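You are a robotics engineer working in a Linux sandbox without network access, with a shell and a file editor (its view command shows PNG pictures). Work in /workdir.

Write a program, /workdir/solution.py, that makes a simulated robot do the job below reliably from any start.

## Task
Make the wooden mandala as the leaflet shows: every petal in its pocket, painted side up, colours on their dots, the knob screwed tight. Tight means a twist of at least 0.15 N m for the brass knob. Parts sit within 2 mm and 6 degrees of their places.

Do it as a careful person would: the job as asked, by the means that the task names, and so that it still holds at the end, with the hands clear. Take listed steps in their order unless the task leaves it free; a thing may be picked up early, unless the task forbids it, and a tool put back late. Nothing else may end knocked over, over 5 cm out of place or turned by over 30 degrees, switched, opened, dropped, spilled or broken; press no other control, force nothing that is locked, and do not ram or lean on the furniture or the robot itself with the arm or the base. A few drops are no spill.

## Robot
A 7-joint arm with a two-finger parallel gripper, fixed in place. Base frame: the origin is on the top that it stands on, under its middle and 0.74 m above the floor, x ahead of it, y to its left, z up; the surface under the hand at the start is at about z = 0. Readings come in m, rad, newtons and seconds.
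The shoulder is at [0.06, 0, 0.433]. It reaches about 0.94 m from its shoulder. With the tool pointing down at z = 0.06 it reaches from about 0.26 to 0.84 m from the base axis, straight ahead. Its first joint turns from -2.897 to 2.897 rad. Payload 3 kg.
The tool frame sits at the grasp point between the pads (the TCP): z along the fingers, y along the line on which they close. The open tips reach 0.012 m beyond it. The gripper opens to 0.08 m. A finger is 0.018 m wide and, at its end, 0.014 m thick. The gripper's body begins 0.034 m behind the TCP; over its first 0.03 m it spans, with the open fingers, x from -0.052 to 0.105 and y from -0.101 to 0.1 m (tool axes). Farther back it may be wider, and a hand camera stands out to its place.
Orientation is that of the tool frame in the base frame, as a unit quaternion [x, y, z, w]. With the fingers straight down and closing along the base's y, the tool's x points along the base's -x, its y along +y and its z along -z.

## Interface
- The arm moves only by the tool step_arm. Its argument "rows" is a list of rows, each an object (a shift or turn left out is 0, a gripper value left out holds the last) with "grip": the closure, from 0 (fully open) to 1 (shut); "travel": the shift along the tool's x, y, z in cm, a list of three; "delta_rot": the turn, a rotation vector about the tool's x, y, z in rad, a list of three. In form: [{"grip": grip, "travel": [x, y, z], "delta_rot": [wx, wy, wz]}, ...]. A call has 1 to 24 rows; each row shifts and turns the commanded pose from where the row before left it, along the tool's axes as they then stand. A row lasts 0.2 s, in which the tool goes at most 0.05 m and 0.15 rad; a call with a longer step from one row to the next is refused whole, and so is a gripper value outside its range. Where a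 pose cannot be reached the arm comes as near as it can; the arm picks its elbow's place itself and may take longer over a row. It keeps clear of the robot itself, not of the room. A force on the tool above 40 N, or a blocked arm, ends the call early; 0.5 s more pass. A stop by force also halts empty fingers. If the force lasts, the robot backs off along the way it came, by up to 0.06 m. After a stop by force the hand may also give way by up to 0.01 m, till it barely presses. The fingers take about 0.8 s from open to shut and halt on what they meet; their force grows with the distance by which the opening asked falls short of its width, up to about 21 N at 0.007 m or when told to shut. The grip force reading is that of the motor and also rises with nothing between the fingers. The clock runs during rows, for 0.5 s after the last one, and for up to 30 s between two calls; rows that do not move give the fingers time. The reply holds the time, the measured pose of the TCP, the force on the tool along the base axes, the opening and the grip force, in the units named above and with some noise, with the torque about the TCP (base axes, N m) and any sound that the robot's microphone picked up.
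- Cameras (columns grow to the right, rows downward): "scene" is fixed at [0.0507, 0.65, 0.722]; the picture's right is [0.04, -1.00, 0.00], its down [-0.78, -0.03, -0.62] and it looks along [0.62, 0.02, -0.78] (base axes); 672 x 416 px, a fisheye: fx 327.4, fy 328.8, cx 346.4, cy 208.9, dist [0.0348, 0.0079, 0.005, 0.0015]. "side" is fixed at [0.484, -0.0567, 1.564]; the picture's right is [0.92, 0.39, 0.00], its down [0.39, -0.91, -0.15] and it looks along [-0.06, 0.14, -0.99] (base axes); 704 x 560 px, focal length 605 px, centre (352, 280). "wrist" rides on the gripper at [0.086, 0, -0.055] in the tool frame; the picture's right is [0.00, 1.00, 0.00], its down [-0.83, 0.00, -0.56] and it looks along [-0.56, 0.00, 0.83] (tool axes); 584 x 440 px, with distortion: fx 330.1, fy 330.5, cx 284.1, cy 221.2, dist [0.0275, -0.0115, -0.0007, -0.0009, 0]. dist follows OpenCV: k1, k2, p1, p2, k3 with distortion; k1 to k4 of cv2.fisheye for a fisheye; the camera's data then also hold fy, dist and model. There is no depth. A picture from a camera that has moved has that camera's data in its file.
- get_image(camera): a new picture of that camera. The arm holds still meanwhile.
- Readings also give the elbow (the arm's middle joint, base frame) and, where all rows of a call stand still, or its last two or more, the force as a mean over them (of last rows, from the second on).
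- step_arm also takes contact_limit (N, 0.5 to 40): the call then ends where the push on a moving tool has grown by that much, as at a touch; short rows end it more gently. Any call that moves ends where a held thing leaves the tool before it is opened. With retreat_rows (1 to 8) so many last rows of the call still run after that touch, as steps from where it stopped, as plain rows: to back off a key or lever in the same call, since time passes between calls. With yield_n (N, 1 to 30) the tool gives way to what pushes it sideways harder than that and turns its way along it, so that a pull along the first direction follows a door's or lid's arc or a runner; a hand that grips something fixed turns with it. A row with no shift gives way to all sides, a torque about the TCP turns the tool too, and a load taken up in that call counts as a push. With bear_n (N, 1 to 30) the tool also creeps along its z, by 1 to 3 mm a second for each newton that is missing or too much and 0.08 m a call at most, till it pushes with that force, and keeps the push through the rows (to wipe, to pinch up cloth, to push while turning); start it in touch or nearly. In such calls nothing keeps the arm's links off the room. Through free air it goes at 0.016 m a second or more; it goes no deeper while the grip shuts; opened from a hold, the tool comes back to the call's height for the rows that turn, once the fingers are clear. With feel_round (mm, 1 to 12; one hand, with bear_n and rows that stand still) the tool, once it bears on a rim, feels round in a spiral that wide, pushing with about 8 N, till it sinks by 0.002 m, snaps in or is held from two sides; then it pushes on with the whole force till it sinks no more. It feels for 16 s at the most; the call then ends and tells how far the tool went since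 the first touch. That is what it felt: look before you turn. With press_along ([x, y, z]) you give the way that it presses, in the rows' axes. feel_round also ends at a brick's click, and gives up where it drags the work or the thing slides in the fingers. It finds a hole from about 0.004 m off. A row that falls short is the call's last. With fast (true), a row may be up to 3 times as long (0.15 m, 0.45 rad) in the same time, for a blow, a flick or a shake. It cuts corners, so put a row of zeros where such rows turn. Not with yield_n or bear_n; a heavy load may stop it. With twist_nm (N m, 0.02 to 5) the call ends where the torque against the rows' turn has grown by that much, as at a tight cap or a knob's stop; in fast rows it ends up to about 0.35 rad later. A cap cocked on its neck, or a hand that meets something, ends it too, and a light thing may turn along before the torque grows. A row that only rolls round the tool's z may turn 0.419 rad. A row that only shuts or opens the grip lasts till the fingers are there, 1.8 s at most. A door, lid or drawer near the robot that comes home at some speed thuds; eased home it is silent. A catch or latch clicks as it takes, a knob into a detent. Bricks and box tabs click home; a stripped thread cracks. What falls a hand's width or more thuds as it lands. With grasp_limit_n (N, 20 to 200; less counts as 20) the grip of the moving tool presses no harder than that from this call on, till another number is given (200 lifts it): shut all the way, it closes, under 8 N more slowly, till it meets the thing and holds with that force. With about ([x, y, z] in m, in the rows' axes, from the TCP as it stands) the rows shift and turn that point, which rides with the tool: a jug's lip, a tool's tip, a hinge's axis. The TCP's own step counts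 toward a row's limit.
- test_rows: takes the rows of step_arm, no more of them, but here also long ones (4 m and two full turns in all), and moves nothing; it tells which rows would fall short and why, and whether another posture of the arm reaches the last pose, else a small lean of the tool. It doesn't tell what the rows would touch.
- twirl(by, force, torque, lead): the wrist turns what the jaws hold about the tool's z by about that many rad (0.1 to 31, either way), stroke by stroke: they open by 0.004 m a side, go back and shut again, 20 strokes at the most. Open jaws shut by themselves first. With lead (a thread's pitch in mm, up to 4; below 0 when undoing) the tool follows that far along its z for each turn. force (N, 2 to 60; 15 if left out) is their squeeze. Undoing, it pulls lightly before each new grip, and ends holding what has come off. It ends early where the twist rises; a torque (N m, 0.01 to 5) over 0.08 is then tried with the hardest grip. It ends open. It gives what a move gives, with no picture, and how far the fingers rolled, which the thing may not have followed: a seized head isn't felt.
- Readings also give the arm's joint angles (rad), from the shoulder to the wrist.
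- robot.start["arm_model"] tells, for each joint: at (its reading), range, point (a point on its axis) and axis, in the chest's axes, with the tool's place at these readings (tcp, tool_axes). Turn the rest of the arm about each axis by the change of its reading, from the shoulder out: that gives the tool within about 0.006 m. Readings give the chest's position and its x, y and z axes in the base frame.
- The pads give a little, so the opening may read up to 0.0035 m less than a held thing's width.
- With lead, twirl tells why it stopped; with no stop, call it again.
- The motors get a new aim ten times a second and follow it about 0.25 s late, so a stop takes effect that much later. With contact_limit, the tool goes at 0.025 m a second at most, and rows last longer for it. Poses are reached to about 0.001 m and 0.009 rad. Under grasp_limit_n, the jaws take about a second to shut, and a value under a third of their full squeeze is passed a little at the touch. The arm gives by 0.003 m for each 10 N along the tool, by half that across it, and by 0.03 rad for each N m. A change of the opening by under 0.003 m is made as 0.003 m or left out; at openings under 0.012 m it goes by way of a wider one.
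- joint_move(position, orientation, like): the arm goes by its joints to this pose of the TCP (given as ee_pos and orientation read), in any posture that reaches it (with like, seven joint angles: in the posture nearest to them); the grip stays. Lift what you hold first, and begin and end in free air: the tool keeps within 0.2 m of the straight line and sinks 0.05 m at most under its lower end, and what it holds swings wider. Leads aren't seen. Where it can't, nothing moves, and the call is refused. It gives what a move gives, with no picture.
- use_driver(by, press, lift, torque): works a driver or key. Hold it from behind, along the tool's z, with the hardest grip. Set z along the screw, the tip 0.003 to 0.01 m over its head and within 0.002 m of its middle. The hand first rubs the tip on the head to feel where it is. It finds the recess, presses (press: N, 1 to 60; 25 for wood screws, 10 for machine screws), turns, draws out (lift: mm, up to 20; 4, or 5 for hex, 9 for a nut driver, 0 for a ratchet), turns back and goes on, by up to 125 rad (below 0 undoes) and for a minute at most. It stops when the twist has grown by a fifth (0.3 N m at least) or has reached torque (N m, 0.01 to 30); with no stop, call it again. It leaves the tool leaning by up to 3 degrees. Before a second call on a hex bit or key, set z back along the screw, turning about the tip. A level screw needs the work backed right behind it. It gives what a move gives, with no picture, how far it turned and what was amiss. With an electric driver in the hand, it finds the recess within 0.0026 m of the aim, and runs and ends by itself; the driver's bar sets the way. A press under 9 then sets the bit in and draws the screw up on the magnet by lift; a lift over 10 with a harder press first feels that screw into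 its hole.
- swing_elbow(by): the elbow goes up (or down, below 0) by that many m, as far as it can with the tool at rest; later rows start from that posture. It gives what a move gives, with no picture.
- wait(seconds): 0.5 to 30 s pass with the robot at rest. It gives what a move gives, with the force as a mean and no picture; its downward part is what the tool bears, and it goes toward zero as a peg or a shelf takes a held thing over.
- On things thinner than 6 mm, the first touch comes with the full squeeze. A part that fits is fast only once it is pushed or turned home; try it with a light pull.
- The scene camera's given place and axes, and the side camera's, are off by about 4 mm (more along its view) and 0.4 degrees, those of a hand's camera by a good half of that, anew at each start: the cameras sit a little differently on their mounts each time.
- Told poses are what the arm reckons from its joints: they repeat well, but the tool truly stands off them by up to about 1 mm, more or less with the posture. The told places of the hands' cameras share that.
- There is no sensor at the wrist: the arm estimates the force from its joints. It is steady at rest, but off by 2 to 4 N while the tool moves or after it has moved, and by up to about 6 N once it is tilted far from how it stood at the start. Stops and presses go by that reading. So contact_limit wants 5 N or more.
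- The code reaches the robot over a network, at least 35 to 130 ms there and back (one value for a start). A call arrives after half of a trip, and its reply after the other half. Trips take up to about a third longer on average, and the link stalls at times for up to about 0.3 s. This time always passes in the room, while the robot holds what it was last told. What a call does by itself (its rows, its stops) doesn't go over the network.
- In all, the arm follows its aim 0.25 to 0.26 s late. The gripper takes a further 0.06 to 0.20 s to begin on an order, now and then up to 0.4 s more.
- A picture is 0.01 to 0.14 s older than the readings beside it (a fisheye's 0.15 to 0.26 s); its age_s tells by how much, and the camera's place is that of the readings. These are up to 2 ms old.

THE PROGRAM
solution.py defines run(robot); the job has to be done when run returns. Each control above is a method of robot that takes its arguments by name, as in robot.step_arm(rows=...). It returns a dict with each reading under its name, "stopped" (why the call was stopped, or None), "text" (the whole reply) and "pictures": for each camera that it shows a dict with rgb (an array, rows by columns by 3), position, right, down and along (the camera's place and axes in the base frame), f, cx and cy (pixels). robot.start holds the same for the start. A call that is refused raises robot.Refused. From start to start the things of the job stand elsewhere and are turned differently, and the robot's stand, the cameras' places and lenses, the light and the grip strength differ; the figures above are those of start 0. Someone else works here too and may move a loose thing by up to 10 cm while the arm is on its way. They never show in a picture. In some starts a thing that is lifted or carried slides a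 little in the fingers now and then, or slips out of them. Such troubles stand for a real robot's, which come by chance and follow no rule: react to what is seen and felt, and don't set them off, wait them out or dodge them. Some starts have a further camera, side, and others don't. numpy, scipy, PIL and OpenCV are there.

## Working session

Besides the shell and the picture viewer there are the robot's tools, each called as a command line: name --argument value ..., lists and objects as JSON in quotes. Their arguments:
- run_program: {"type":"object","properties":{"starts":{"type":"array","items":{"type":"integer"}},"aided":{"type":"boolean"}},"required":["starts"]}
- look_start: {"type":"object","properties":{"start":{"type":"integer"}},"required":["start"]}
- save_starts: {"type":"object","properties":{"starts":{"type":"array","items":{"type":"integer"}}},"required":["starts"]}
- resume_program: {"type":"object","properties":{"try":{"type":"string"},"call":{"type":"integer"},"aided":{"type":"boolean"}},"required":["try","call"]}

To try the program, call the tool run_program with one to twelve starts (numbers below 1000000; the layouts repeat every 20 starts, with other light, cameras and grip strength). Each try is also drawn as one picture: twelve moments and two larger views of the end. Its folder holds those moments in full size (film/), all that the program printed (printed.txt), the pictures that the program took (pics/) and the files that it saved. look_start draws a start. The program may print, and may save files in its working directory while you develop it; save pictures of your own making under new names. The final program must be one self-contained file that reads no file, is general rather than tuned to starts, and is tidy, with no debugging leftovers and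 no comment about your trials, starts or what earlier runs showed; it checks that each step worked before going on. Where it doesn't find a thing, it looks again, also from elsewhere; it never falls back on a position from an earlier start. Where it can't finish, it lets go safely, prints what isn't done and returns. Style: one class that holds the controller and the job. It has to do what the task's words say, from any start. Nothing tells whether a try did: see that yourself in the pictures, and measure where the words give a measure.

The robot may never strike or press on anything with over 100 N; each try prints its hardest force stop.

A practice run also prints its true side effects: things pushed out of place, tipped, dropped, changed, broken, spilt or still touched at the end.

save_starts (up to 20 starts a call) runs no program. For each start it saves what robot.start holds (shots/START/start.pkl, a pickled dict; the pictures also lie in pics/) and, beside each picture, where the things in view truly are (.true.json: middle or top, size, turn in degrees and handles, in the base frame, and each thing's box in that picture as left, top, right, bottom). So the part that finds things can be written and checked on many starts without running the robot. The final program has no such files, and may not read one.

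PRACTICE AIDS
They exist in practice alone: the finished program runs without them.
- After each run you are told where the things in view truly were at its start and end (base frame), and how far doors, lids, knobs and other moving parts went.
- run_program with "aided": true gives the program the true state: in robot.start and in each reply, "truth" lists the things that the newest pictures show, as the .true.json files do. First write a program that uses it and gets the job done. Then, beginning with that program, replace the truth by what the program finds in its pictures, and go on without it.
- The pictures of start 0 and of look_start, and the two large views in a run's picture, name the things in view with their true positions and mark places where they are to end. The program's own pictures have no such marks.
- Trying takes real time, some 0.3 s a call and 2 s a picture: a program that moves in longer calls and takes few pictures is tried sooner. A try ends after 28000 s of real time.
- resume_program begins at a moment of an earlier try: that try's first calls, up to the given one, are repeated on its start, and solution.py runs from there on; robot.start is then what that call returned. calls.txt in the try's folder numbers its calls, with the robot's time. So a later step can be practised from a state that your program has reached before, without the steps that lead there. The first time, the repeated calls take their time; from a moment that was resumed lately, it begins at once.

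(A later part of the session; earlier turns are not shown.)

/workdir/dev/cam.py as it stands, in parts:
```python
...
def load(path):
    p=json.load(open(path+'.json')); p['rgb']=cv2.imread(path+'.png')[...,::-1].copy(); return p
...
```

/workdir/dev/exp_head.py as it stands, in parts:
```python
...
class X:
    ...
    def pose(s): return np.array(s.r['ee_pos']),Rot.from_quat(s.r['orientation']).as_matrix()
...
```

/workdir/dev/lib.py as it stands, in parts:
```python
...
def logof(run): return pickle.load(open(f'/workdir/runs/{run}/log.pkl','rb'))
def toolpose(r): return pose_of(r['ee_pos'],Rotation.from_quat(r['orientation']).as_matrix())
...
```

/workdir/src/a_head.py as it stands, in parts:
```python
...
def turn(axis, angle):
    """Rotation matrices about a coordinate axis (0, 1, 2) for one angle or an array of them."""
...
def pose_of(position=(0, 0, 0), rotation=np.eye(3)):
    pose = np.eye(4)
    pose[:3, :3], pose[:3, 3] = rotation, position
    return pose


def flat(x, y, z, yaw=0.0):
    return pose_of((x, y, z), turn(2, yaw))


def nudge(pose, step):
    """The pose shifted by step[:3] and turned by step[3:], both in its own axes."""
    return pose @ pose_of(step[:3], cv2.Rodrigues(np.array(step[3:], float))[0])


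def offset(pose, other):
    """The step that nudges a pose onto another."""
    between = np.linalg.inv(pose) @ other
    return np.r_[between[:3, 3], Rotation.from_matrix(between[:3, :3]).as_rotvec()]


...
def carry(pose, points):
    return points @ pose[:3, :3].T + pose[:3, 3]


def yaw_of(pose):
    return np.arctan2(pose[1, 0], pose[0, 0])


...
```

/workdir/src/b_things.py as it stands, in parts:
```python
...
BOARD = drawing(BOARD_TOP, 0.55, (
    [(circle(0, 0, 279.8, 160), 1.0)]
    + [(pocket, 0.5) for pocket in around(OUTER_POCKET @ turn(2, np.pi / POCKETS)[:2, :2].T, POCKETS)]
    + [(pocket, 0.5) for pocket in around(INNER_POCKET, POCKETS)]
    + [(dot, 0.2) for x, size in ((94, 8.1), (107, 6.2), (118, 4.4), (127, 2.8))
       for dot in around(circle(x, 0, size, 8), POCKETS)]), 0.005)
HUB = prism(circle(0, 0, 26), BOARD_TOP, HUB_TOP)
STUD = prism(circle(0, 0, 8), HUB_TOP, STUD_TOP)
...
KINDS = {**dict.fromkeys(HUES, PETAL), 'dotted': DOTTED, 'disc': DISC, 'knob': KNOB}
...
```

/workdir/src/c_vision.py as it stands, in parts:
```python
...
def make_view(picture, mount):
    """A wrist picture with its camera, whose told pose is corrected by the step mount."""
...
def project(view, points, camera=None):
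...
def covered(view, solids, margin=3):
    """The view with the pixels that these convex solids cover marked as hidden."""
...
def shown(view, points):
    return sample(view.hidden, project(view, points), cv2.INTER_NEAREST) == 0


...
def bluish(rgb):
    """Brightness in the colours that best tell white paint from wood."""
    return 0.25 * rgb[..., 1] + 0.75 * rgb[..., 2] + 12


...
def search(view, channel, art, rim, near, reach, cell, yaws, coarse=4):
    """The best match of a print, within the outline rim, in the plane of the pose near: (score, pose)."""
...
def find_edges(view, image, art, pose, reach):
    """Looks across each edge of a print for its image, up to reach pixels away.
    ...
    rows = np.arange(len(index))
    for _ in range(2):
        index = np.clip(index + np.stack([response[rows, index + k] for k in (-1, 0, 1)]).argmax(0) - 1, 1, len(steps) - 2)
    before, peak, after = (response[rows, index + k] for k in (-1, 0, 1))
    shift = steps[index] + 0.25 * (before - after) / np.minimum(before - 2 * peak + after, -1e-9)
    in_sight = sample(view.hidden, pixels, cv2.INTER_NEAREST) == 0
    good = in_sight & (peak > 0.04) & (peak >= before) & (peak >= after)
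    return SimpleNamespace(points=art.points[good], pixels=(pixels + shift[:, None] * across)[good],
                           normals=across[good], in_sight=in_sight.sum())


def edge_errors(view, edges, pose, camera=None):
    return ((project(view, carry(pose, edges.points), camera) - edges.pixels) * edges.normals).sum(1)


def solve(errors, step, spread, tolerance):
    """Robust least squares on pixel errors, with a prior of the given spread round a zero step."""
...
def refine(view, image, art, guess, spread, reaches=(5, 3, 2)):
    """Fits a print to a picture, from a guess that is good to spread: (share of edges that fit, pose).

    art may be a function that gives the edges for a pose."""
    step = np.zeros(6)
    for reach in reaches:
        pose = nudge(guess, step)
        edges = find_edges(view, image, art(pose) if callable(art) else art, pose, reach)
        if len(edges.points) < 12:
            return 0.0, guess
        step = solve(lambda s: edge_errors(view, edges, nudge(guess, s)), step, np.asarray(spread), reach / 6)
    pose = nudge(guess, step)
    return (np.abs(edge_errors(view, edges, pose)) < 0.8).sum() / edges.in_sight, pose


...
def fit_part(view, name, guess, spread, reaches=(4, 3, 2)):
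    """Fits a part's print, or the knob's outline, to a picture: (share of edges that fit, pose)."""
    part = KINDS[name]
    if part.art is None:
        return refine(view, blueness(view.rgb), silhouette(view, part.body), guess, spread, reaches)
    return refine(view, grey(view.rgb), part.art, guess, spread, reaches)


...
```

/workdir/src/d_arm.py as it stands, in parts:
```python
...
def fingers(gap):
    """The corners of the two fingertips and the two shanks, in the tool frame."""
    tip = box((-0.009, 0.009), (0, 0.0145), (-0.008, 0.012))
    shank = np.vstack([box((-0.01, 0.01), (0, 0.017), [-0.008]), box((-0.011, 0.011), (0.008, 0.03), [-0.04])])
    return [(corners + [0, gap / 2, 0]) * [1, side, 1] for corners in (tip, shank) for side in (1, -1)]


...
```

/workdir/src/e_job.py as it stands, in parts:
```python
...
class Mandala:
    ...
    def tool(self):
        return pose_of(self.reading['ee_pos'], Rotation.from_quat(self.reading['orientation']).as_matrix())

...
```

```bash
cd /workdir; cat > dev/s1.py <<'E'
exec(open('/workdir/dev/lib.py').read())
import re
for run in sys.argv[1:]:
    st=pickle.load(open(f'/workdir/runs/{run}/state.pkl','rb')); L=logof(run)
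    T=open(f'/workdir/runs/{run}/trace.txt').read().split('\n')
    print('==',run,st['mount']*1e3)
    pic=None
    for l in T:
        m=re.search(r'pic (\d+) call',l)
        if m: pic=int(m.group(1))
        m=re.search(r'track_board view = True <(\S+) (\S+) (\S+) y(\S+)',l)
        if m: b=[float(x) for x in m.groups()]; board=flat(b[0]/1e3,b[1]/1e3,st['level'],np.radians(b[3]))
        m=re.search(r'track_held view = True (<.*?>)',l)
        if m: held=m.group(1)
        m=re.search(r'close_in .*\[(.*)\]',l)
        if m: ci=np.array(m.group(1).split(),float)
        m=re.search(r'sits \{name=(\w+) pose=<(\S+) (\S+) (\S+) y(\S+)',l)
        if m and '= True' in l:
            name=m.group(1); s=[float(x) for x in m.groups()[1:]]
            seat=min(st['seats'],key=lambda q:np.linalg.norm(q.pose[:3,3]*1e3-s[:3]))
            c,r,p,t=L[pic]; tool=toolpose(r)
            v=covered(make_view(p,st['mount']),[carry(tool,k) for k in fingers(r['finger_gap'])],4)
            vb=covered(v,[carry(board,HUB),carry(board,STUD)]+[carry(board@q.pose,KINDS[q.name].body) for q in st['seats'] if q.filled and q.name not in('disc','knob')and (q.name!='dotted' or name=='dotted')])
            sh,bp=refine(vb,bluish(v.rgb),BOARD,board,(0.005,0.005,0.003,0.001,0.001,0.05),(6,4,2))
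            home=bp@seat.pose
            s1,p1=fit_part(v,name,home,(0.002,0.002,1e-5,1e-5,1e-5,0.05),(6,3,2))
            s2,p2=fit_part(v,name,home,(0.002,0.002,0.002,0.05,0.05,0.05),(6,3,2))
            o=offset(home,p1); ot=tool[:3,:3].T@(p1[:3,3]-home[:3,3])
            print(f'{name:7s}',pic,held,'bz',round((bp[2,3]-st['level'])*1e3,2),'part',(o[[0,1,5]]*1e3).round(2),'tool',(ot[:2]*1e3).round(2),'free',(offset(home,p2)*1e3).round(1),'ci',(tool[:3,:3].T@ci[:3])[:2].round(2),round(s1,2),round(s2,2))
    del L
E
python dev/s1.py 015_start5 015_start6 015_start8 015_start11
```

```text
== 015_start5 [-0.1898 -0.774   0.2777 -2.992   2.6772 -2.7278]
green   14 <-5.1 2.1 18.4 y156.1 l179.4> bz -0.14 part [ 0.18 -0.25  6.15] tool [-0.27 -0.15] free [  0.4  -0.5  -0.4 -11.6   1.3   6.6] ci [-0.53  0.01] 0.99 0.99
yellow  20 <-7.4 -0.6 18.3 y179.9 l179.8> bz -0.03 part [-0.17 -0.26 -0.73] tool [ 0.17 -0.26] free [ 0.  -0.2 -0.3  1.   1.7 -0.8] ci [ 0.28 -0.65] 1.0 1.0
orange  23 <-1.9 -1.9 21.0 y-25.1 l163.2> bz -0.01 part [-0.14 -0.17  5.78] tool [-0.06  0.21] free [-0.3  0.  -0.5  4.9 -4.9  5.2] ci [0.14 0.2 ] 1.0 1.0
red     27 <7.2 -0.1 18.4 y-0.0 l179.5> bz -0.11 part [-0.43  0.25  2.11] tool [-0.43 -0.25] free [-0.7  0.2 -0.4 -0.9  3.   2.2] ci [-0.35 -1.03] 0.98 0.98
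pink    31 <-6.9 0.1 18.2 y-179.9 l179.8> bz 0.03 part [-0.1  -0.11 -0.54] tool [ 0.1  -0.11] free [ 0.2 -0.1 -0.4  2.4  2.5 -0.8] ci [-0.59  0.07] 1.0 1.0
purple  42 <2.0 -0.2 18.7 y0.3 l179.7> bz 0.18 part [0.49 0.03 1.52] tool [ 0.49 -0.03] free [ 0.  -0.  -0.5 -2.3  6.9  1.5] ci [-0.18 -0.3 ] 0.98 0.98
blue    46 <5.0 -0.3 21.8 y0.0 l171.4> bz 0.12 part [ 0.77 -0.21  3.98] tool [0.77 0.21] free [ 0.4 -0.3 -0.7 -2.4  5.9  3.8] ci [-0.02  0.08] 0.99 1.0
dotted  50 <0.9 0.3 20.4 y179.9 l179.8> bz -0.25 part [-0.31  0.19 18.83] tool [0.31 0.19] free [-0.6  0.2  0.5 -3.  -2.7 18.4] ci [ 0.3  -0.43] 1.0 1.0
dotted  53 <1.5 0.2 19.5 y179.8 l179.9> bz -0.09 part [-0.   -0.41  0.08] tool [-0.   -0.41] free [-0.2 -0.4  0.4 -2.3 -2.4 -0.2] ci [ 0.15 -0.15] 1.0 1.0
dotted  56 <-2.2 0.4 19.8 y0.2 l179.7> bz 0.03 part [-0.4   0.04  1.69] tool [-0.4  -0.05] free [ 0.3  0.1  0.8 -0.6 -0.5  1.4] ci [-0.18 -0.49] 0.98 0.98
dotted  59 <0.7 0.6 19.7 y179.9 l179.9> bz -0.2 part [-0.29 -0.28 -8.88] tool [ 0.29 -0.28] free [-0.8 -0.3  0.7 -0.2 -0.7 -9.3] ci [ 0.18 -0.08] 1.0 1.0
dotted  63 <0.1 0.0 20.0 y179.8 l179.7> bz -0.09 part [-0.02 -0.45  3.35] tool [ 0.03 -0.45] free [-0.3 -0.5  0.4 -1.  -1.7  3. ] ci [ 0.49 -0.05] 1.0 1.0
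dotted  67 <1.7 -0.7 20.1 y179.9 l178.8> bz 0.01 part [-0.02  0.3   3.68] tool [0.02 0.3 ] free [-0.4  0.3  0.6 -3.6 -4.1  3.2] ci [-0.02 -0.39] 1.0 1.0
dotted  72 <-2.5 -0.7 19.6 y0.0 l179.5> bz 0.27 part [ 0.12 -0.42 -1.48] tool [0.12 0.42] free [ 0.8 -0.4  0.8  1.1  2.8 -2.7] ci [0.09 0.18] 0.98 0.98
disc    76 <-4.7 0.1 15.4 y127.3 l163.0> bz 0.12 part [-0.11  0.91 -6.69] tool [-0.61  0.65] free [-0.1  0.9  0.1 -0.2 -0.6 -6.8] ci [-0.17  0.55] 0.93 0.94
== 015_start6 [-0.6078  1.9723 -1.5293 -0.5831 -0.5862 -2.2035]
green   16 <-2.1 -2.5 21.3 y-24.6 l162.7> bz 0.02 part [ 0.26 -0.3   0.43] tool [0.34 0.17] free [ 0.  -0.1 -0.7  2.3 -2.2  0.5] ci [-0.84  0.56] 1.0 1.0
yellow  21 <-6.3 -0.8 18.9 y-179.7 l176.1> bz -0.27 part [-0.16  0.18  1.2 ] tool [0.16 0.18] free [ 0.   0.2 -0.3  0.9  4.6  1.5] ci [0.08 0.47] 1.0 1.0
orange  25 <-6.3 2.7 21.1 y26.2 l154.4> bz -0.35 part [0.31 0.26 6.25] tool [ 0.35 -0.11] free [ 0.1  0.2 -0.7  0.6 -1.9  6.7] ci [ 0.19 -0.08] 1.0 1.0
red     30 <-7.4 -0.0 17.8 y179.9 l179.8> bz 0.03 part [ 0.24  0.38 -6.48] tool [-0.24  0.38] free [ 0.4  0.4 -0.4  0.5  2.8 -6.3] ci [-0.84 -0.11] 1.0 1.0
pink    33 <7.1 -0.1 18.7 y-0.2 l180.0> bz 0.01 part [ 0.63 -0.3  -2.6 ] tool [0.63 0.3 ] free [ 0.4 -0.3 -0.4  1.6 -2.2 -2.5] ci [0.21 0.12] 1.0 1.0
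purple  37 <4.6 -2.5 18.7 y-23.8 l179.9> bz -0.48 part [-0.    0.35  1.57] tool [-0.14 -0.32] free [-0.3  0.6 -0.5  3.6 -0.5  2.1] ci [-0.46 -0.45] 1.0 1.0
blue    41 <-10.5 -2.4 20.3 y-30.8 l138.5> bz 0.03 part [-0.01  0.17  0.38] tool [-0.06 -0.15] free [-0.1  0.2 -0.7  6.8 11.7  0.1] ci [-0.14 -0.46] 1.0 1.0
dotted  44 <-2.2 0.0 19.5 y0.0 l179.4> bz -0.01 part [-0.48  0.32 -1.41] tool [-0.48 -0.32] free [-1.4  0.3 -1.   1.4  5.6 -0.9] ci [-0.22 -0.13] 0.99 0.99
dotted  61 <-8.3 -0.2 21.9 y-0.1 l153.3> bz 0.14 part [ 0.44 -0.39 15.33] tool [0.39 0.39] free [-0.3 -0.3 -1.3  5.7 14.7 14.9] ci [ 0.23 -0.4 ] 0.97 0.98
== 015_start8 [ 1.7911 -0.2182 -1.5492 -5.8811  0.0926  1.0071]
green   14 <-5.5 2.5 18.2 y156.4 l179.6> bz -0.07 part [ 0.37  0.29 -0.46] tool [-0.22  0.42] free [ 0.7  0.  -0.5 -9.4 -1.3  1.1] ci [0.02 0.03] 0.99 0.99
yellow  19 <-6.7 0.0 19.1 y179.2 l179.6> bz -0.07 part [ 0.18 -0.6  -0.47] tool [-0.19 -0.6 ] free [ 0.5 -0.6 -0.4 -0.3  2.3 -0.9] ci [-0.12  0.13] 1.0 1.0
orange  23 <-6.3 -0.3 18.4 y-179.6 l179.7> bz -0.29 part [-0.18 -0.36 -9.23] tool [ 0.18 -0.36] free [ 0.  -0.3 -0.4  0.7  3.6 -9.1] ci [ 0.2  -0.29] 1.0 1.0
red     26 <1.7 2.9 20.7 y23.7 l171.4> bz 0.58 part [ 0.54  0.27 -2.15] tool [ 0.6  -0.04] free [ 0.2  0.1 -0.6 -3.4  6.5 -4.3] ci [ 0.12 -0.07] 1.0 1.0
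pink    30 <7.1 -0.2 18.6 y0.3 l179.9> bz -0.03 part [ 0.16  0.56 -0.01] tool [ 0.16 -0.56] free [-0.1  0.6 -0.5  1.2 -2.2  0.1] ci [-0.29 -0.34] 0.97 0.99
purple  33 <7.7 -0.4 18.3 y-0.3 l180.0> bz 0.05 part [ 0.42  0.16 -1.78] tool [ 0.42 -0.16] free [-0.1  0.2 -0.6  1.5  6.  -1.7] ci [ 0.11 -0.56] 0.99 0.99
blue    37 <4.7 -0.2 21.2 y-0.3 l171.2> bz 0.51 part [0.47 0.23 2.51] tool [ 0.46 -0.23] free [ 0.2  0.3 -0.6  1.9  2.1  2.6] ci [0.15 0.51] 1.0 1.0
dotted  40 <-5.4 0.4 21.7 y-179.3 l162.3> bz -0.02 part [-0.31 -0.18 -1.55] tool [ 0.3  -0.18] free [ -0.3  -0.2   0.4   0.1 -10.9  -1.8] ci [ 0.1  -0.04] 1.0 1.0
dotted  43 <0.2 0.5 19.6 y-179.9 l179.6> bz 0.32 part [-0.05 -0.47 -2.22] tool [ 0.04 -0.47] free [ 0.2 -0.5 -0.1 -0.2 -7.9 -2.1] ci [-0.14  0.41] 1.0 1.0
dotted  46 <-1.4 0.7 19.7 y-0.2 l179.5> bz -0.28 part [0.35 0.03 0.19] tool [ 0.35 -0.04] free [ 0.5  0.1  0.3  0.4  4.4 -0.2] ci [-0.04 -0.46] 0.98 0.99
dotted  50 <0.6 0.9 20.0 y-179.3 l179.6> bz -0.05 part [-0.39 -0.08  0.4 ] tool [ 0.39 -0.07] free [-0.6 -0.1  0.4  0.4 -2.4  0.3] ci [-0.19  0.09] 1.0 1.0
dotted  54 <-2.3 -0.6 19.3 y0.1 l179.8> bz 0.19 part [-0.02 -0.2  -2.39] tool [-0.02  0.2 ] free [ 0.2 -0.2  0.3 -0.3  4.6 -3.1] ci [-0.15  0.01] 0.98 0.99
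dotted  59 <0.5 0.4 21.6 y0.1 l171.9> bz 0.18 part [ 0.47 -0.37  0.55] tool [0.47 0.37] free [ 0.4 -0.3  0.   1.   6.7 -0.3] ci [ 0.71 -0.18] 0.98 0.98
== 015_start11 [ 0.5224  3.1763 -0.3059 -1.7286 -6.4632  3.6414]
green   16 <-4.2 0.3 21.5 y-179.9 l171.4> bz 0.24 part [ 0.45 -0.4  -4.08] tool [-0.44 -0.4 ] free [ 0.7 -0.4 -0.3 -1.3 -0.2 -3.8] ci [ 0.03 -0.66] 1.0 1.0
yellow  20 <-3.2 0.2 22.5 y-0.0 l154.0> bz 0.17 part [ 0.22 -0.09  2.97] tool [0.2  0.09] free [ 0.2 -0.  -0.6  4.1 -8.6  3.2] ci [0.64 0.31] 1.0 1.0
orange  24 <-1.9 -2.4 20.8 y-156.1 l171.3> bz -0.32 part [-0.16 -0.3  -1.46] tool [ 0.26 -0.21] free [ 0.2 -0.1 -0.5  2.3  2.8 -0.8] ci [0.05 0.06] 1.0 1.0
red     27 <-8.0 0.5 19.0 y179.7 l179.8> bz 0.23 part [-0.    0.02 -3.24] tool [0.   0.02] free [ 0.2  0.1 -0.4  3.   1.9 -3.5] ci [-0.28  0.53] 1.0 1.0
pink    31 <-7.0 0.1 18.3 y-179.9 l179.6> bz -0.19 part [-0.04 -0.21  1.02] tool [ 0.04 -0.21] free [ 0.2 -0.2 -0.4  1.4  2.   1. ] ci [-0.13  0.04] 1.0 1.0
purple  36 <6.4 0.7 18.8 y0.2 l179.7> bz -0.28 part [ 0.55  0.36 -1.11] tool [ 0.55 -0.36] free [ 0.2  0.4 -0.5  1.5  3.3 -1.1] ci [-0.08 -0.68] 0.99 0.99
blue    40 <-6.6 -2.2 19.7 y-155.8 l171.2> bz -0.08 part [ 0.04 -0.35 -0.36] tool [ 0.1  -0.34] free [ 0.3 -0.2 -0.5  3.1 -1.2 -1.3] ci [ 0.07 -0.13] 0.98 0.98
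dotted  43 <-3.0 0.5 19.5 y0.4 l179.5> bz -0.5 part [ 0.19  0.18 -3.04] tool [ 0.2  -0.17] free [ 0.1  0.2 -0.1  3.2  1.9 -3.1] ci [0.41 0.06] 0.99 0.99
dotted  46 <-1.6 -0.3 19.5 y-0.0 l179.2> bz 0.28 part [ 0.57 -0.29 -0.8 ] tool [0.57 0.29] free [ 0.2 -0.3 -0.3  2.4  5.7 -1. ] ci [-0.06 -0.2 ] 0.99 0.99
dotted  49 <1.4 0.5 19.5 y180.0 l179.5> bz -0.03 part [-0.41  0.06 -0.75] tool [0.41 0.06] free [-0.1  0.  -0.2 -0.6 -9.4 -0.5] ci [-0.26 -0.04] 0.99 0.99
dotted  52 <0.9 0.5 19.2 y179.9 l179.5> bz -0.03 part [-0.3  -0.09 -5.22] tool [ 0.3  -0.09] free [  0.4  -0.1  -0.6  -0.6 -12.8  -5. ] ci [ 0.11 -0.15] 1.0 1.0
dotted  55 <-5.8 0.4 21.8 y180.0 l162.1> bz -0.26 part [  0.32  -0.17 -10.85] tool [-0.3  -0.17] free [  0.6  -0.1  -0.2   3.5 -11.5 -10.8] ci [-0.01 -0.01] 0.99 1.0
dotted  60 <1.1 -0.2 19.8 y-179.9 l180.0> bz -0.47 part [0.04 0.63 2.2 ] tool [-0.04  0.63] free [ 0.2  0.6 -0.   0.6 -5.   2.2] ci [0.13 0.38] 0.99 0.99
dotted  63 <-1.3 0.7 19.6 y0.1 l179.9> bz -0.36 part [ 0.38 -0.44 -0.59] tool [0.38 0.44] free [ 0.1 -0.4 -0.2  3.4  4.5 -0.7] ci [-0.13 -0.24] 0.99 0.99
disc    67 <-0.2 -0.0 13.6 y77.1 l179.7> bz 0.18 part [-0.3   0.61 -0.64] tool [-0.66  0.16] free [-0.3  0.4  0.3  0.6  0.1 -0.6] ci [-0.37  0.71] 0.95 0.95
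```

```bash
cd /workdir; python - <<'E'
s=open('src/c_vision.py').read()
s=s.replace("""                           normals=across[good], in_sight=in_sight.sum())


def edge_errors(view, edges, pose, camera=None):
    return ((project(view, carry(pose, edges.points), camera) - edges.pixels) * edges.normals).sum(1)
""","""                           normals=across[good], on_line=art.on_line[good], in_sight=in_sight.sum())


def edge_errors(view, edges, pose, bloom, camera=None):
    \"\"\"How many pixels the edges lie off. bloom is how far the lens spreads bright patches into dark ones.\"\"\"
    return ((project(view, carry(pose, edges.points), camera) - edges.pixels) * edges.normals).sum(1) - bloom * ~edges.on_line
""")
s=s.replace("""    step = np.zeros(6)
    for reach in reaches:
        pose = nudge(guess, step)
        edges = find_edges(view, image, art(pose) if callable(art) else art, pose, reach)
        if len(edges.points) < 12:
            return 0.0, guess
        step = solve(lambda s: edge_errors(view, edges, nudge(guess, s)), step, np.asarray(spread), reach / 6)
    pose = nudge(guess, step)
    return (np.abs(edge_errors(view, edges, pose)) < 0.8).sum() / edges.in_sight, pose
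""","""    step = np.zeros(7)
    for reach in reaches:
        pose = nudge(guess, step[:6])
        edges = find_edges(view, image, art(pose) if callable(art) else art, pose, reach)
        if len(edges.points) < 12:
            return 0.0, guess
        step = solve(lambda s: edge_errors(view, edges, nudge(guess, s[:6]), s[6]), step, np.r_[spread, 0.4], reach / 6)
    pose = nudge(guess, step[:6])
    refine.bloom = step[6]
    return (np.abs(edge_errors(view, edges, pose, step[6])) < 0.8).sum() / edges.in_sight, pose
""")
open('src/c_vision.py','w').write(s)
s=open('dev/s1.py').read()
s=s.replace("            home=bp@seat.pose","            bb=refine.bloom; home=bp@seat.pose").replace("round(s1,2),round(s2,2))","'bloom',round(bb,2),round(refine.bloom,2))").replace("'ci',(tool[:3,:3].T@ci[:3])[:2].round(2),","")
open('dev/s1.py','w').write(s)
E
python dev/s1.py 015_start5 015_start6 015_start8 015_start11
```

```text
== 015_start5 [-0.1898 -0.774   0.2777 -2.992   2.6772 -2.7278]
green   14 <-5.1 2.1 18.4 y156.1 l179.4> bz -0.12 part [ 0.2  -0.25  6.11] tool [-0.28 -0.15] free [  0.4  -0.5  -0.3 -11.6   1.    6.6] bloom 0.16 0.05
yellow  20 <-7.4 -0.6 18.3 y179.9 l179.8> bz -0.01 part [-0.17 -0.24 -0.69] tool [ 0.17 -0.25] free [ 0.  -0.2 -0.3  1.   0.9 -0.8] bloom 0.13 0.15
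orange  23 <-1.9 -1.9 21.0 y-25.1 l163.2> bz -0.09 part [-0.1  -0.18  5.72] tool [-0.02  0.21] free [-0.2  0.  -0.5  5.6 -4.8  5.2] bloom 0.19 0.04
red     27 <7.2 -0.1 18.4 y-0.0 l179.5> bz -0.15 part [-0.38  0.22  2.19] tool [-0.38 -0.22] free [-0.7  0.2 -0.4 -0.7  2.7  2.3] bloom 0.21 0.05
pink    31 <-6.9 0.1 18.2 y-179.9 l179.8> bz 0.01 part [-0.08 -0.1  -0.51] tool [ 0.08 -0.1 ] free [ 0.2 -0.1 -0.4  2.6  2.2 -0.8] bloom 0.12 -0.06
purple  42 <2.0 -0.2 18.7 y0.3 l179.7> bz 0.12 part [0.51 0.01 1.51] tool [ 0.51 -0.  ] free [ 0.1 -0.  -0.4 -2.2  6.5  1.4] bloom 0.22 0.02
blue    46 <5.0 -0.3 21.8 y0.0 l171.4> bz 0.07 part [ 0.79 -0.21  3.96] tool [0.78 0.21] free [ 0.4 -0.3 -0.6 -2.4  5.5  3.8] bloom 0.19 0.09
dotted  50 <0.9 0.3 20.4 y179.9 l179.8> bz -0.3 part [-0.27  0.19 18.45] tool [0.27 0.19] free [-0.1  0.2 -0.1 -0.8 -5.2 18.6] bloom 0.2 0.15
dotted  53 <1.5 0.2 19.5 y179.8 l179.9> bz -0.14 part [ 0.04 -0.39 -0.09] tool [-0.04 -0.39] free [ 0.1 -0.4  0.  -0.8 -4.3 -0.1] bloom 0.24 0.09
dotted  56 <-2.2 0.4 19.8 y0.2 l179.7> bz -0.01 part [-0.42  0.03  1.79] tool [-0.42 -0.04] free [-0.3  0.   0.2 -0.5  2.   1.6] bloom 0.14 0.14
dotted  59 <0.7 0.6 19.7 y179.9 l179.9> bz -0.25 part [-0.26 -0.27 -9.36] tool [ 0.26 -0.27] free [-0.2 -0.2 -0.   2.1 -3.8 -9.3] bloom 0.19 0.18
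dotted  63 <0.1 0.0 20.0 y179.8 l179.7> bz -0.11 part [ 0.   -0.44  3.54] tool [-0.   -0.44] free [ 0.2 -0.4 -0.1  1.3 -4.5  3.6] bloom 0.18 0.14
dotted  67 <1.7 -0.7 20.1 y179.9 l178.8> bz -0.07 part [0.02 0.32 4.11] tool [-0.03  0.31] free [ 0.3  0.3 -0.1  0.3 -7.8  4.2] bloom 0.24 0.19
dotted  72 <-2.5 -0.7 19.6 y0.0 l179.5> bz 0.21 part [ 0.1  -0.44 -2.2 ] tool [0.1  0.44] free [-0.2 -0.4 -0.2  2.   6.3 -2.5] bloom 0.17 0.23
disc    76 <-4.7 0.1 15.4 y127.3 l163.0> bz 0.04 part [-0.08  0.96 -6.55] tool [-0.67  0.66] free [-0.2  0.8  0.3 -0.3 -0.6 -6.7] bloom 0.14 0.3
== 015_start6 [-0.6078  1.9723 -1.5293 -0.5831 -0.5862 -2.2035]
green   16 <-2.1 -2.5 21.3 y-24.6 l162.7> bz 0.04 part [ 0.23 -0.3   0.75] tool [0.32 0.19] free [-0.  -0.1 -0.7  2.2 -2.2  0.7] bloom -0.15 -0.12
yellow  21 <-6.3 -0.8 18.9 y-179.7 l176.1> bz -0.27 part [-0.17  0.19  1.54] tool [0.17 0.19] free [ 0.1  0.2 -0.4  0.5  4.9  1.7] bloom -0.2 -0.13
orange  25 <-6.3 2.7 21.1 y26.2 l154.4> bz -0.29 part [0.28 0.26 6.41] tool [ 0.32 -0.13] free [ 0.1  0.2 -0.7  0.4 -2.5  6.8] bloom -0.13 -0.12
red     30 <-7.4 -0.0 17.8 y179.9 l179.8> bz 0.07 part [ 0.21  0.37 -6.3 ] tool [-0.21  0.37] free [ 0.5  0.4 -0.4  0.5  3.1 -6.2] bloom -0.17 -0.16
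pink    33 <7.1 -0.1 18.7 y-0.2 l180.0> bz 0.02 part [ 0.62 -0.31 -2.59] tool [0.62 0.3 ] free [ 0.4 -0.3 -0.4  1.7 -2.2 -2.5] bloom -0.06 -0.08
purple  37 <4.6 -2.5 18.7 y-23.8 l179.9> bz -0.46 part [-0.01  0.35  1.63] tool [-0.15 -0.32] free [-0.3  0.6 -0.5  3.6 -0.6  2.1] bloom -0.07 -0.07
blue    41 <-10.5 -2.4 20.3 y-30.8 l138.5> bz 0.07 part [-0.04  0.16  0.7 ] tool [-0.08 -0.13] free [-0.1  0.2 -0.8  6.  10.7  0.4] bloom -0.2 -0.11
dotted  44 <-2.2 0.0 19.5 y0.0 l179.4> bz 0.03 part [-0.47  0.32 -0.73] tool [-0.47 -0.32] free [-0.5  0.4  0.   2.1  1.9 -0.8] bloom -0.12 -0.22
dotted  61 <-8.3 -0.2 21.9 y-0.1 l153.3> bz 0.19 part [ 0.44 -0.39 14.89] tool [0.39 0.39] free [ 0.2 -0.3 -0.2  5.  10.8 14.3] bloom -0.15 -0.21
== 015_start8 [ 1.7911 -0.2182 -1.5492 -5.8811  0.0926  1.0071]
green   14 <-5.5 2.5 18.2 y156.4 l179.6> bz -0.06 part [ 0.38  0.29 -0.46] tool [-0.23  0.42] free [ 0.7  0.  -0.4 -9.4 -1.5  1.2] bloom 0.08 -0.02
yellow  19 <-6.7 0.0 19.1 y179.2 l179.6> bz -0.06 part [ 0.18 -0.59 -0.45] tool [-0.19 -0.59] free [ 0.5 -0.6 -0.4 -0.3  2.1 -0.9] bloom 0.04 0.06
orange  23 <-6.3 -0.3 18.4 y-179.6 l179.7> bz -0.29 part [-0.17 -0.36 -9.08] tool [ 0.17 -0.35] free [ 0.  -0.3 -0.4  0.7  3.5 -9.1] bloom 0.05 -0.01
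red     26 <1.7 2.9 20.7 y23.7 l171.4> bz 0.52 part [ 0.58  0.28 -2.  ] tool [ 0.63 -0.03] free [ 0.2  0.1 -0.6 -3.7  6.7 -4.1] bloom 0.15 0.03
pink    30 <7.1 -0.2 18.6 y0.3 l179.9> bz -0.07 part [0.19 0.56 0.03] tool [ 0.19 -0.56] free [-0.   0.6 -0.4  1.2 -2.6  0.2] bloom 0.17 -0.02
purple  33 <7.7 -0.4 18.3 y-0.3 l180.0> bz -0.01 part [ 0.44  0.18 -1.65] tool [ 0.44 -0.18] free [ 0.   0.2 -0.6  1.3  5.7 -1.6] bloom 0.19 0.04
blue    37 <4.7 -0.2 21.2 y-0.3 l171.2> bz 0.46 part [0.5  0.23 2.51] tool [ 0.49 -0.23] free [ 0.2  0.3 -0.5  1.8  2.1  2.7] bloom 0.16 0.03
dotted  40 <-5.4 0.4 21.7 y-179.3 l162.3> bz -0.04 part [-0.29 -0.17 -1.72] tool [ 0.28 -0.16] free [  0.1  -0.1  -0.2   5.  -13.7  -1.4] bloom 0.12 0.16
dotted  43 <0.2 0.5 19.6 y-179.9 l179.6> bz 0.32 part [-0.04 -0.47 -2.35] tool [ 0.03 -0.47] free [ 0.4 -0.5 -0.3  1.  -9.  -2. ] bloom 0.12 0.05
dotted  46 <-1.4 0.7 19.7 y-0.2 l179.5> bz -0.32 part [0.33 0.03 0.2 ] tool [ 0.33 -0.03] free [ 0.2  0.   0.   0.   5.8 -0.1] bloom 0.11 0.07
dotted  50 <0.6 0.9 20.0 y-179.3 l179.6> bz -0.1 part [-0.38 -0.07  0.42] tool [ 0.38 -0.07] free [-0.3 -0.   0.   2.6 -4.2  0.5] bloom 0.14 0.09
dotted  54 <-2.3 -0.6 19.3 y0.1 l179.8> bz 0.14 part [-0.03 -0.19 -1.64] tool [-0.03  0.19] free [-0.2 -0.2 -0.1 -0.3  5.6 -2.2] bloom 0.12 0.11
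dotted  59 <0.5 0.4 21.6 y0.1 l171.9> bz 0.14 part [ 0.45 -0.37  0.18] tool [0.45 0.37] free [ 0.1 -0.4 -0.2  0.7  7.5 -0.3] bloom 0.12 0.07
== 015_start11 [ 0.5224  3.1763 -0.3059 -1.7286 -6.4632  3.6414]
green   16 <-4.2 0.3 21.5 y-179.9 l171.4> bz 0.25 part [ 0.45 -0.4  -4.04] tool [-0.44 -0.4 ] free [ 0.7 -0.4 -0.3 -1.3 -0.4 -3.8] bloom 0.02 -0.06
yellow  20 <-3.2 0.2 22.5 y-0.0 l154.0> bz 0.15 part [ 0.23 -0.09  3.01] tool [0.21 0.09] free [ 0.2 -0.  -0.6  4.1 -8.8  3.2] bloom 0.05 -0.06
orange  24 <-1.9 -2.4 20.8 y-156.1 l171.3> bz -0.31 part [-0.16 -0.3  -1.64] tool [ 0.26 -0.21] free [ 0.2 -0.1 -0.5  2.2  2.9 -0.9] bloom -0.04 -0.03
red     27 <-8.0 0.5 19.0 y179.7 l179.8> bz 0.23 part [-0.    0.02 -3.14] tool [0.   0.02] free [ 0.2  0.1 -0.4  3.   1.9 -3.5] bloom -0.02 -0.03
pink    31 <-7.0 0.1 18.3 y-179.9 l179.6> bz -0.19 part [-0.03 -0.21  1.  ] tool [ 0.04 -0.21] free [ 0.2 -0.2 -0.4  1.4  2.   1. ] bloom -0.01 -0.1
purple  36 <6.4 0.7 18.8 y0.2 l179.7> bz -0.3 part [ 0.56  0.36 -1.08] tool [ 0.56 -0.36] free [ 0.2  0.4 -0.5  1.5  3.2 -1.1] bloom 0.08 -0.06
blue    40 <-6.6 -2.2 19.7 y-155.8 l171.2> bz -0.08 part [ 0.04 -0.35 -0.3 ] tool [ 0.1  -0.34] free [ 0.3 -0.2 -0.5  3.1 -1.3 -1.3] bloom 0.01 -0.04
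dotted  43 <-3.0 0.5 19.5 y0.4 l179.5> bz -0.49 part [ 0.2   0.18 -3.06] tool [ 0.2  -0.17] free [ 0.2  0.2  0.1  3.   1.5 -3.1] bloom -0.01 -0.02
dotted  46 <-1.6 -0.3 19.5 y-0.0 l179.2> bz 0.27 part [ 0.57 -0.29 -0.71] tool [0.57 0.29] free [ 0.3 -0.2 -0.2  2.3  5.3 -0.9] bloom 0.03 -0.03
dotted  49 <1.4 0.5 19.5 y180.0 l179.5> bz -0.03 part [-0.41  0.07 -0.98] tool [0.41 0.07] free [  0.1   0.1  -0.4   0.7 -10.2  -0.6] bloom 0.05 0.04
dotted  52 <0.9 0.5 19.2 y179.9 l179.5> bz -0.04 part [-0.3  -0.09 -5.09] tool [ 0.3  -0.09] free [  0.3  -0.1  -0.5  -0.9 -12.1  -5.1] bloom 0.04 -0.02
dotted  55 <-5.8 0.4 21.8 y180.0 l162.1> bz -0.27 part [  0.32  -0.17 -10.88] tool [-0.3  -0.17] free [  0.7  -0.1  -0.3   4.3 -11.9 -10.7] bloom 0.02 0.02
dotted  60 <1.1 -0.2 19.8 y-179.9 l180.0> bz -0.49 part [0.05 0.63 2.17] tool [-0.05  0.63] free [ 0.3  0.7 -0.2  1.3 -5.9  2.3] bloom 0.07 0.04
dotted  63 <-1.3 0.7 19.6 y0.1 l179.9> bz -0.36 part [ 0.38 -0.44 -0.58] tool [0.38 0.44] free [ 0.2 -0.4 -0.1  3.3  4.2 -0.7] bloom 0.01 -0.01
disc    67 <-0.2 -0.0 13.6 y77.1 l179.7> bz 0.18 part [-0.3   0.61 -0.63] tool [-0.66  0.16] free [-0.3  0.4  0.3  0.8  0.2 -0.6] bloom 0.01 0.06
```

```bash
cd /workdir; cat > dev/s2.py <<'E'
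exec(open('/workdir/dev/lib.py').read())
import re
R={'petal':[], 'dotted':[], 'disc':[]}
for run in sys.argv[1:]:
    st=pickle.load(open(f'/workdir/runs/{run}/state.pkl','rb')); L=logof(run)
    T=open(f'/workdir/runs/{run}/trace.txt').read().split('\n')
    filled=[]; obs={}
    for l in T:
        m=re.search(r'pic (\d+) call',l)
        if m: pic=int(m.group(1))
        m=re.search(r'sits \{name=(\w+) pose=<(\S+) (\S+) (\S+) y(\S+)',l)
        if m and '= True' in l:
            s=[float(x) for x in m.groups()[1:]]
            filled.append(min(st['seats'],key=lambda q:np.linalg.norm(q.pose[:3,3]*1e3-s[:3])))
        m=re.search(r'track_board view = True <(\S+) (\S+) (\S+) y(\S+)',l)
        if m:
            b=[float(x) for x in m.groups()]; board=flat(b[0]/1e3,b[1]/1e3,st['level'],np.radians(b[3]))
            c,r,p,t=L[pic]; tool=toolpose(r)
            if r['grasp_force']>10: continue
            v=covered(make_view(p,st['mount']),[carry(tool,k) for k in fingers(r['finger_gap'])],4)
            vb=covered(v,[carry(board,HUB),carry(board,STUD)]+[carry(board@q.pose,KINDS[q.name].body) for q in filled])
            sh,bp=refine(vb,bluish(v.rgb),BOARD,board,(0.005,0.005,0.003,0.002,0.002,0.05),(6,4,2))
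            for j,q in enumerate(filled):
                home=bp@q.pose
                if shown(v,carry(home,KINDS[q.name].art.points)).mean()<0.95: continue
                s1,p1=fit_part(v,q.name,home,(0.002,0.002,1e-5,1e-5,1e-5,0.05),(6,3,2))
                s2,p2=fit_part(v,q.name,home,(0.002,0.002,0.002,1e-5,1e-5,0.05),(6,3,2))
                if s1<0.9: continue
                ray=carry(np.linalg.inv(home),v.camera[:3,3])-[0,0,KINDS[q.name].art.z]
                obs.setdefault(j,[]).append(np.r_[offset(home,p1)[:2],ray[:2]/ray[2],offset(home,p2)[2]/ray[2]])
    for j,o in obs.items():
        o=np.array(o)
        if len(o)>1: R[filled[j].name if filled[j].name in R else 'petal'].append(np.c_[o[:,:4]-o[:,:4].mean(0),o[:,4]])
    del L
for k,o in R.items():
    if not o: continue
    o=np.vstack(o); a=o[:,2:4].ravel(); b=o[:,:2].ravel()
    sl=a@b/(a@a); print(k,len(o),'height err mm',-sl*1e3,'+-',(b-sl*a).std()/np.sqrt(a@a)*1e3,'resid',(b-sl*a).std()*1e3,'free z / dist',o[:,4].mean(),o[:,4].std())
E
python dev/s2.py 015_start5 015_start6 015_start8 015_start11
```

```text
petal 97 height err mm 0.063106719217627 +- 0.005543124457544607 resid 0.04222662121536299 free z / dist -0.0045201356877438295 0.0009271892288400796
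dotted 55 height err mm 0.021610886483312153 +- 0.007261565424240124 resid 0.024125725454281488 free z / dist 0.0010753402690663668 0.000720035810362448
```

```bash
cd /workdir; cat > dev/s3.py <<'E'
exec(open('/workdir/dev/lib.py').read())
import os,re
best=[]
for run in ['015_start5','015_start6','015_start8','015_start11','010_start3','014_start18']:
    st=pickle.load(open(f'/workdir/runs/{run}/state.pkl','rb')); L=logof(run)
    pl=st['table']@pose_of((0.166,0,0.003),turn(1,-np.pi/3))
    for i,(c,r,p,t) in enumerate(L):
        v=make_view(p,st['mount'])
        pt=carry(pl,np.array([0.06,-0.15,0])); u=project(v,pt[None])[0]; d=pt-v.camera[:3,3]
        if 40<u[0]<540 and 40<u[1]<400: best.append((np.linalg.norm(d)/abs(d@pl[:3,2]/np.linalg.norm(d)),run,i))
    th=L[0][3]; 
    ti={t['name']:t for l in L[:14] if l[3] for t in l[3]}
    T=open(f'/workdir/runs/{run}/trace.txt').read()
    m=re.findall(r'name=disc pose=<\S+ \S+ \S+ y(\S+) l\S+> exact=True',T)
    print(run,'board mine',np.degrees(yaw_of(st['board'])).round(1),'table',np.degrees(yaw_of(st['table'])).round(1),[(n,t['yaw']) for n,t in ti.items() if 'petal' not in n], m[:1])
print(sorted(best)[:6])
E
python dev/s3.py; python - <<'E'
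import json
d=json.load(open('/workdir/shots/3/pics/000_side.true.json')); print(d.keys()); print({k:v for k,v in d.items() if k!='things'}); print([t for t in d['things'] if 'petal' not in t['name']])
E
```

```text
015_start5 board mine -25.5 table 0.1 [('scalloped disc', -99.0), ('brass knob', 149.0)] ['3.6']
015_start6 board mine -19.3 table -44.7 [('scalloped disc', 43.0), ('brass knob', 117.0)] []
015_start8 board mine -25.8 table -0.0 [('scalloped disc', -12.0), ('brass knob', -97.0)] []
015_start11 board mine -25.9 table -0.5 [('scalloped disc', 93.0), ('brass knob', 168.0)] ['15.8']
010_start3 board mine -19.3 table -45.0 [('scalloped disc', -102.0), ('brass knob', -3.0)] []
dict_keys(['time_s', 'things'])
{'time_s': 0.0}
[{'name': 'scalloped disc', 'centre': [0.269, -0.322, 0.006], 'size': [0.058, 0.058, 0.012], 'yaw': -102.0, 'tilt': 0, 'foot_top_z': [0.0, 0.012], 'box': [427, 110, 451, 133]}, {'name': 'brass knob', 'centre': [0.191, -0.213, 0.009], 'size': [0.028, 0.028, 0.017], 'yaw': -3.0, 'tilt': 0, 'foot_top_z': [0.0, 0.017], 'box': [457, 160, 469, 172]}]Traceback (most recent call last):
  File "/workdir/dev/s3.py", line 5, in <module>
    st=pickle.load(open(f'/workdir/runs/{run}/state.pkl','rb')); L=logof(run)
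                   ~~~~^^^^^^^^^^^^^^^^^^^^^^^^^^^^^^^^^^^^^^^
FileNotFoundError: [Errno 2] No such file or directory: '/workdir/runs/014_start18/state.pkl'
```

```bash
cd /workdir; cat dev/p1.py | head -50; grep -h -A3 "twirl" runs/005_start18/printed.txt | cut -c1-600 | head -40
```

```text
from lib import *
# offline planning check on all layouts, with true poses and a fake arm
LAY=pickle.load(open('layouts.pkl','rb')); NAME=lambda t:t['name'].split()[0 if 'petal' in t['name'] else 1]
class Fake:
    Refused=KeyError
    def __init__(s): s.start=s.make(np.array([0,0,0,2.2,0,.9,0.]),.08); s.moves=0
    def make(s,q,gap):
        T=tool_at(q); s.q=q; s.gap=gap; return {'ee_pos':T[:3,3],'orientation':Rotation.from_matrix(T[:3,:3]).as_quat(),'joint angles':q,'finger_gap':gap,'stopped':None}
    def joint_move(s,position,orientation,like): s.moves+=1; s.top=max(getattr(s,'top',0),position[2]); return s.make(np.array(like),s.gap)
    def step_arm(s,rows,**k): return s.make(s.q,.08*(1-rows[0]['grip']) if 'grip' in rows[0] else s.gap)
def setup(n):
    r=Fake(); j=Mandala(r); B,L=LAY[n]; j.board=flat(*B[:2,3],0,yaw_of(L)-np.pi/7); j.table=pose=L
    fences = [((1, 0, 0), TABLE_BACK), ((0, 1, 0), TABLE_SIDE), ((0, -1, 0), TABLE_SIDE)]
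    j.walls += [solid(carry(pose, SHEET))] + [np.array([np.r_[-pose[:3, :3] @ way, pose[:3, :3] @ way @ pose[:3, 3] + far]], np.float32) for way, far in fences]
    places=[(c,2*k+1,OUTER_SEAT,POCKET_FLOOR) for k,c in enumerate('red pink purple blue green yellow orange'.split())]+[('dotted',2*k,INNER_SEAT,POCKET_FLOOR) for k in range(7)]+[('disc',0,0,HUB_TOP),('knob',0,0,.048)]
    j.seats=[SimpleNamespace(name=name, pose=flat(0, 0, 0, k * np.pi / POCKETS) @ flat(radius, 0, z), filled=False) for name,k,radius,z in places]
    for t in truth(n): j.add_loose(NAME(t),flat(*t['centre'][:2],0,np.radians(t['yaw'])),True)
    return r,j
def go(j,r,item,plan):
    j.set_gap(plan.opening); r.moves=0; ok1=j.travel(plan.start); m1=r.moves; r.moves=0; r.top=0
    j.held=SimpleNamespace(name=item.name,pose=np.linalg.inv(plan.grip),gap=plan.width); j.set_gap(plan.width); j.loose=[o for o in j.loose if o is not item]
    ok2=j.travel(plan.end); j.held=None
    return f'{np.pi-lean_of(plan.grip):.2f}'+('' if ok1 else ' NOWAY1')+('' if ok2 else ' NOWAY2')+(f' h{r.top:.2f}' if r.top>.14 else '')
if __name__=='__main__':
  for n in map(int,sys.argv[1:]):
    r,j=setup(n); out=[]; t0=time.time()
    for step in LEAFLET_STEPS:
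        for name in step:
            item=min([i for i in j.loose if i.name==name],key=lambda i:apart(i.pose,j.tool))
            plan=j.choose_grip(item,j.seats_for(name)); s=name[:3]+' '
            if plan is None:
                res=[]; j.pick_up=lambda item,plan:res.append(plan); j.relay(item)
                if not res: out.append(s+f'IMPOSSIBLE{item.pose[:2,3]}'); j.loose=[o for o in j.loose if o is not item]; continue
                s+='RELAY '+go(j,r,item,res[0])+' > '; item=j.add_loose(name,res[0].pose,True); plan=j.choose_grip(item,j.seats_for(name))
            s+=go(j,r,item,plan); plan.seat.filled=True
            if s[4:]!='0.00': out.append(s)
    print(n,f'{time.time()-t0:.0f}s',' | '.join(out),flush=True)
twirl 131.4 [0.4048, 0.0492, 0.0685]  F [-0.1, 1.1, -0.2] [-0.02, -0.06, 0.13] gap 0.0416 0.2 None ['mean force: [0.01, 1.17, -0.22]', 'fingers rolled: 6.283', 'strokes: 4']
{'name': 'brass knob', 'centre': [0.405, 0.048, 0.063], 'size': [0.028, 0.028, 0.017], 'yaw': -171.0, 'tilt': 0, 'foot_top_z': [0.055, 0.072]}
twirl 195.0 [0.4048, 0.0488, 0.0653]  F [0.7, 0.7, 0.6] [0.01, 0.07, 0.07] gap 0.0416 0.1 None ['mean force: [0.81, 0.46, 0.06]', 'fingers rolled: 17.802', 'strokes: 7']
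{'name': 'brass knob', 'centre': [0.404, 0.048, 0.06], 'size': [0.028, 0.028, 0.017], 'yaw': -112.0, 'tilt': 0, 'foot_top_z': [0.051, 0.068]}
twirl 272.3 [0.4025, 0.0483, 0.0611]  F [-0.3, 0.4, -1.8] [-0.08, 0.16, 0.15] gap 0.0413 0.1 the twist at the wrist rose to the torque asked for ['mean force: [-0.19, 0.3, -1.73]', 'fingers rolled: 13.701', 'strokes: 8', 'stopped: the twist at the wrist rose to the torque asked for']
{'name': 'brass knob', 'centre': [0.401, 0.047, 0.057], 'size': [0.028, 0.028, 0.017], 'yaw': 177.0, 'tilt': 0, 'foot_top_z': [0.048, 0.065]}
twirl 286.5 [0.4026, 0.0478, 0.0608]  F [-0.7, 1.2, -1.2] [0.08, -0.07, 0.03] gap 0.043 0.0 the twist at the wrist rose to the torque asked for ['mean force: [-0.59, 1.14, -1.16]', 'fingers rolled: 0.384', 'strokes: 2', 'stopped: the twist at the wrist rose to the torque asked for']
{'name': 'brass knob', 'centre': [0.401, 0.047, 0.057], 'size': [0.028, 0.028, 0.017], 'yaw': 177.0, 'tilt': 0, 'foot_top_z': [0.048, 0.065]}
lin 288.1 [0.4039, 0.049, 0.1215] err [-1.03  0.03  0.  ] [0. 0. 0.] F [0.5, 1.4, -0.9] [-0.15, 0.08, 0.03] gap 0.043 0.1 None []
```

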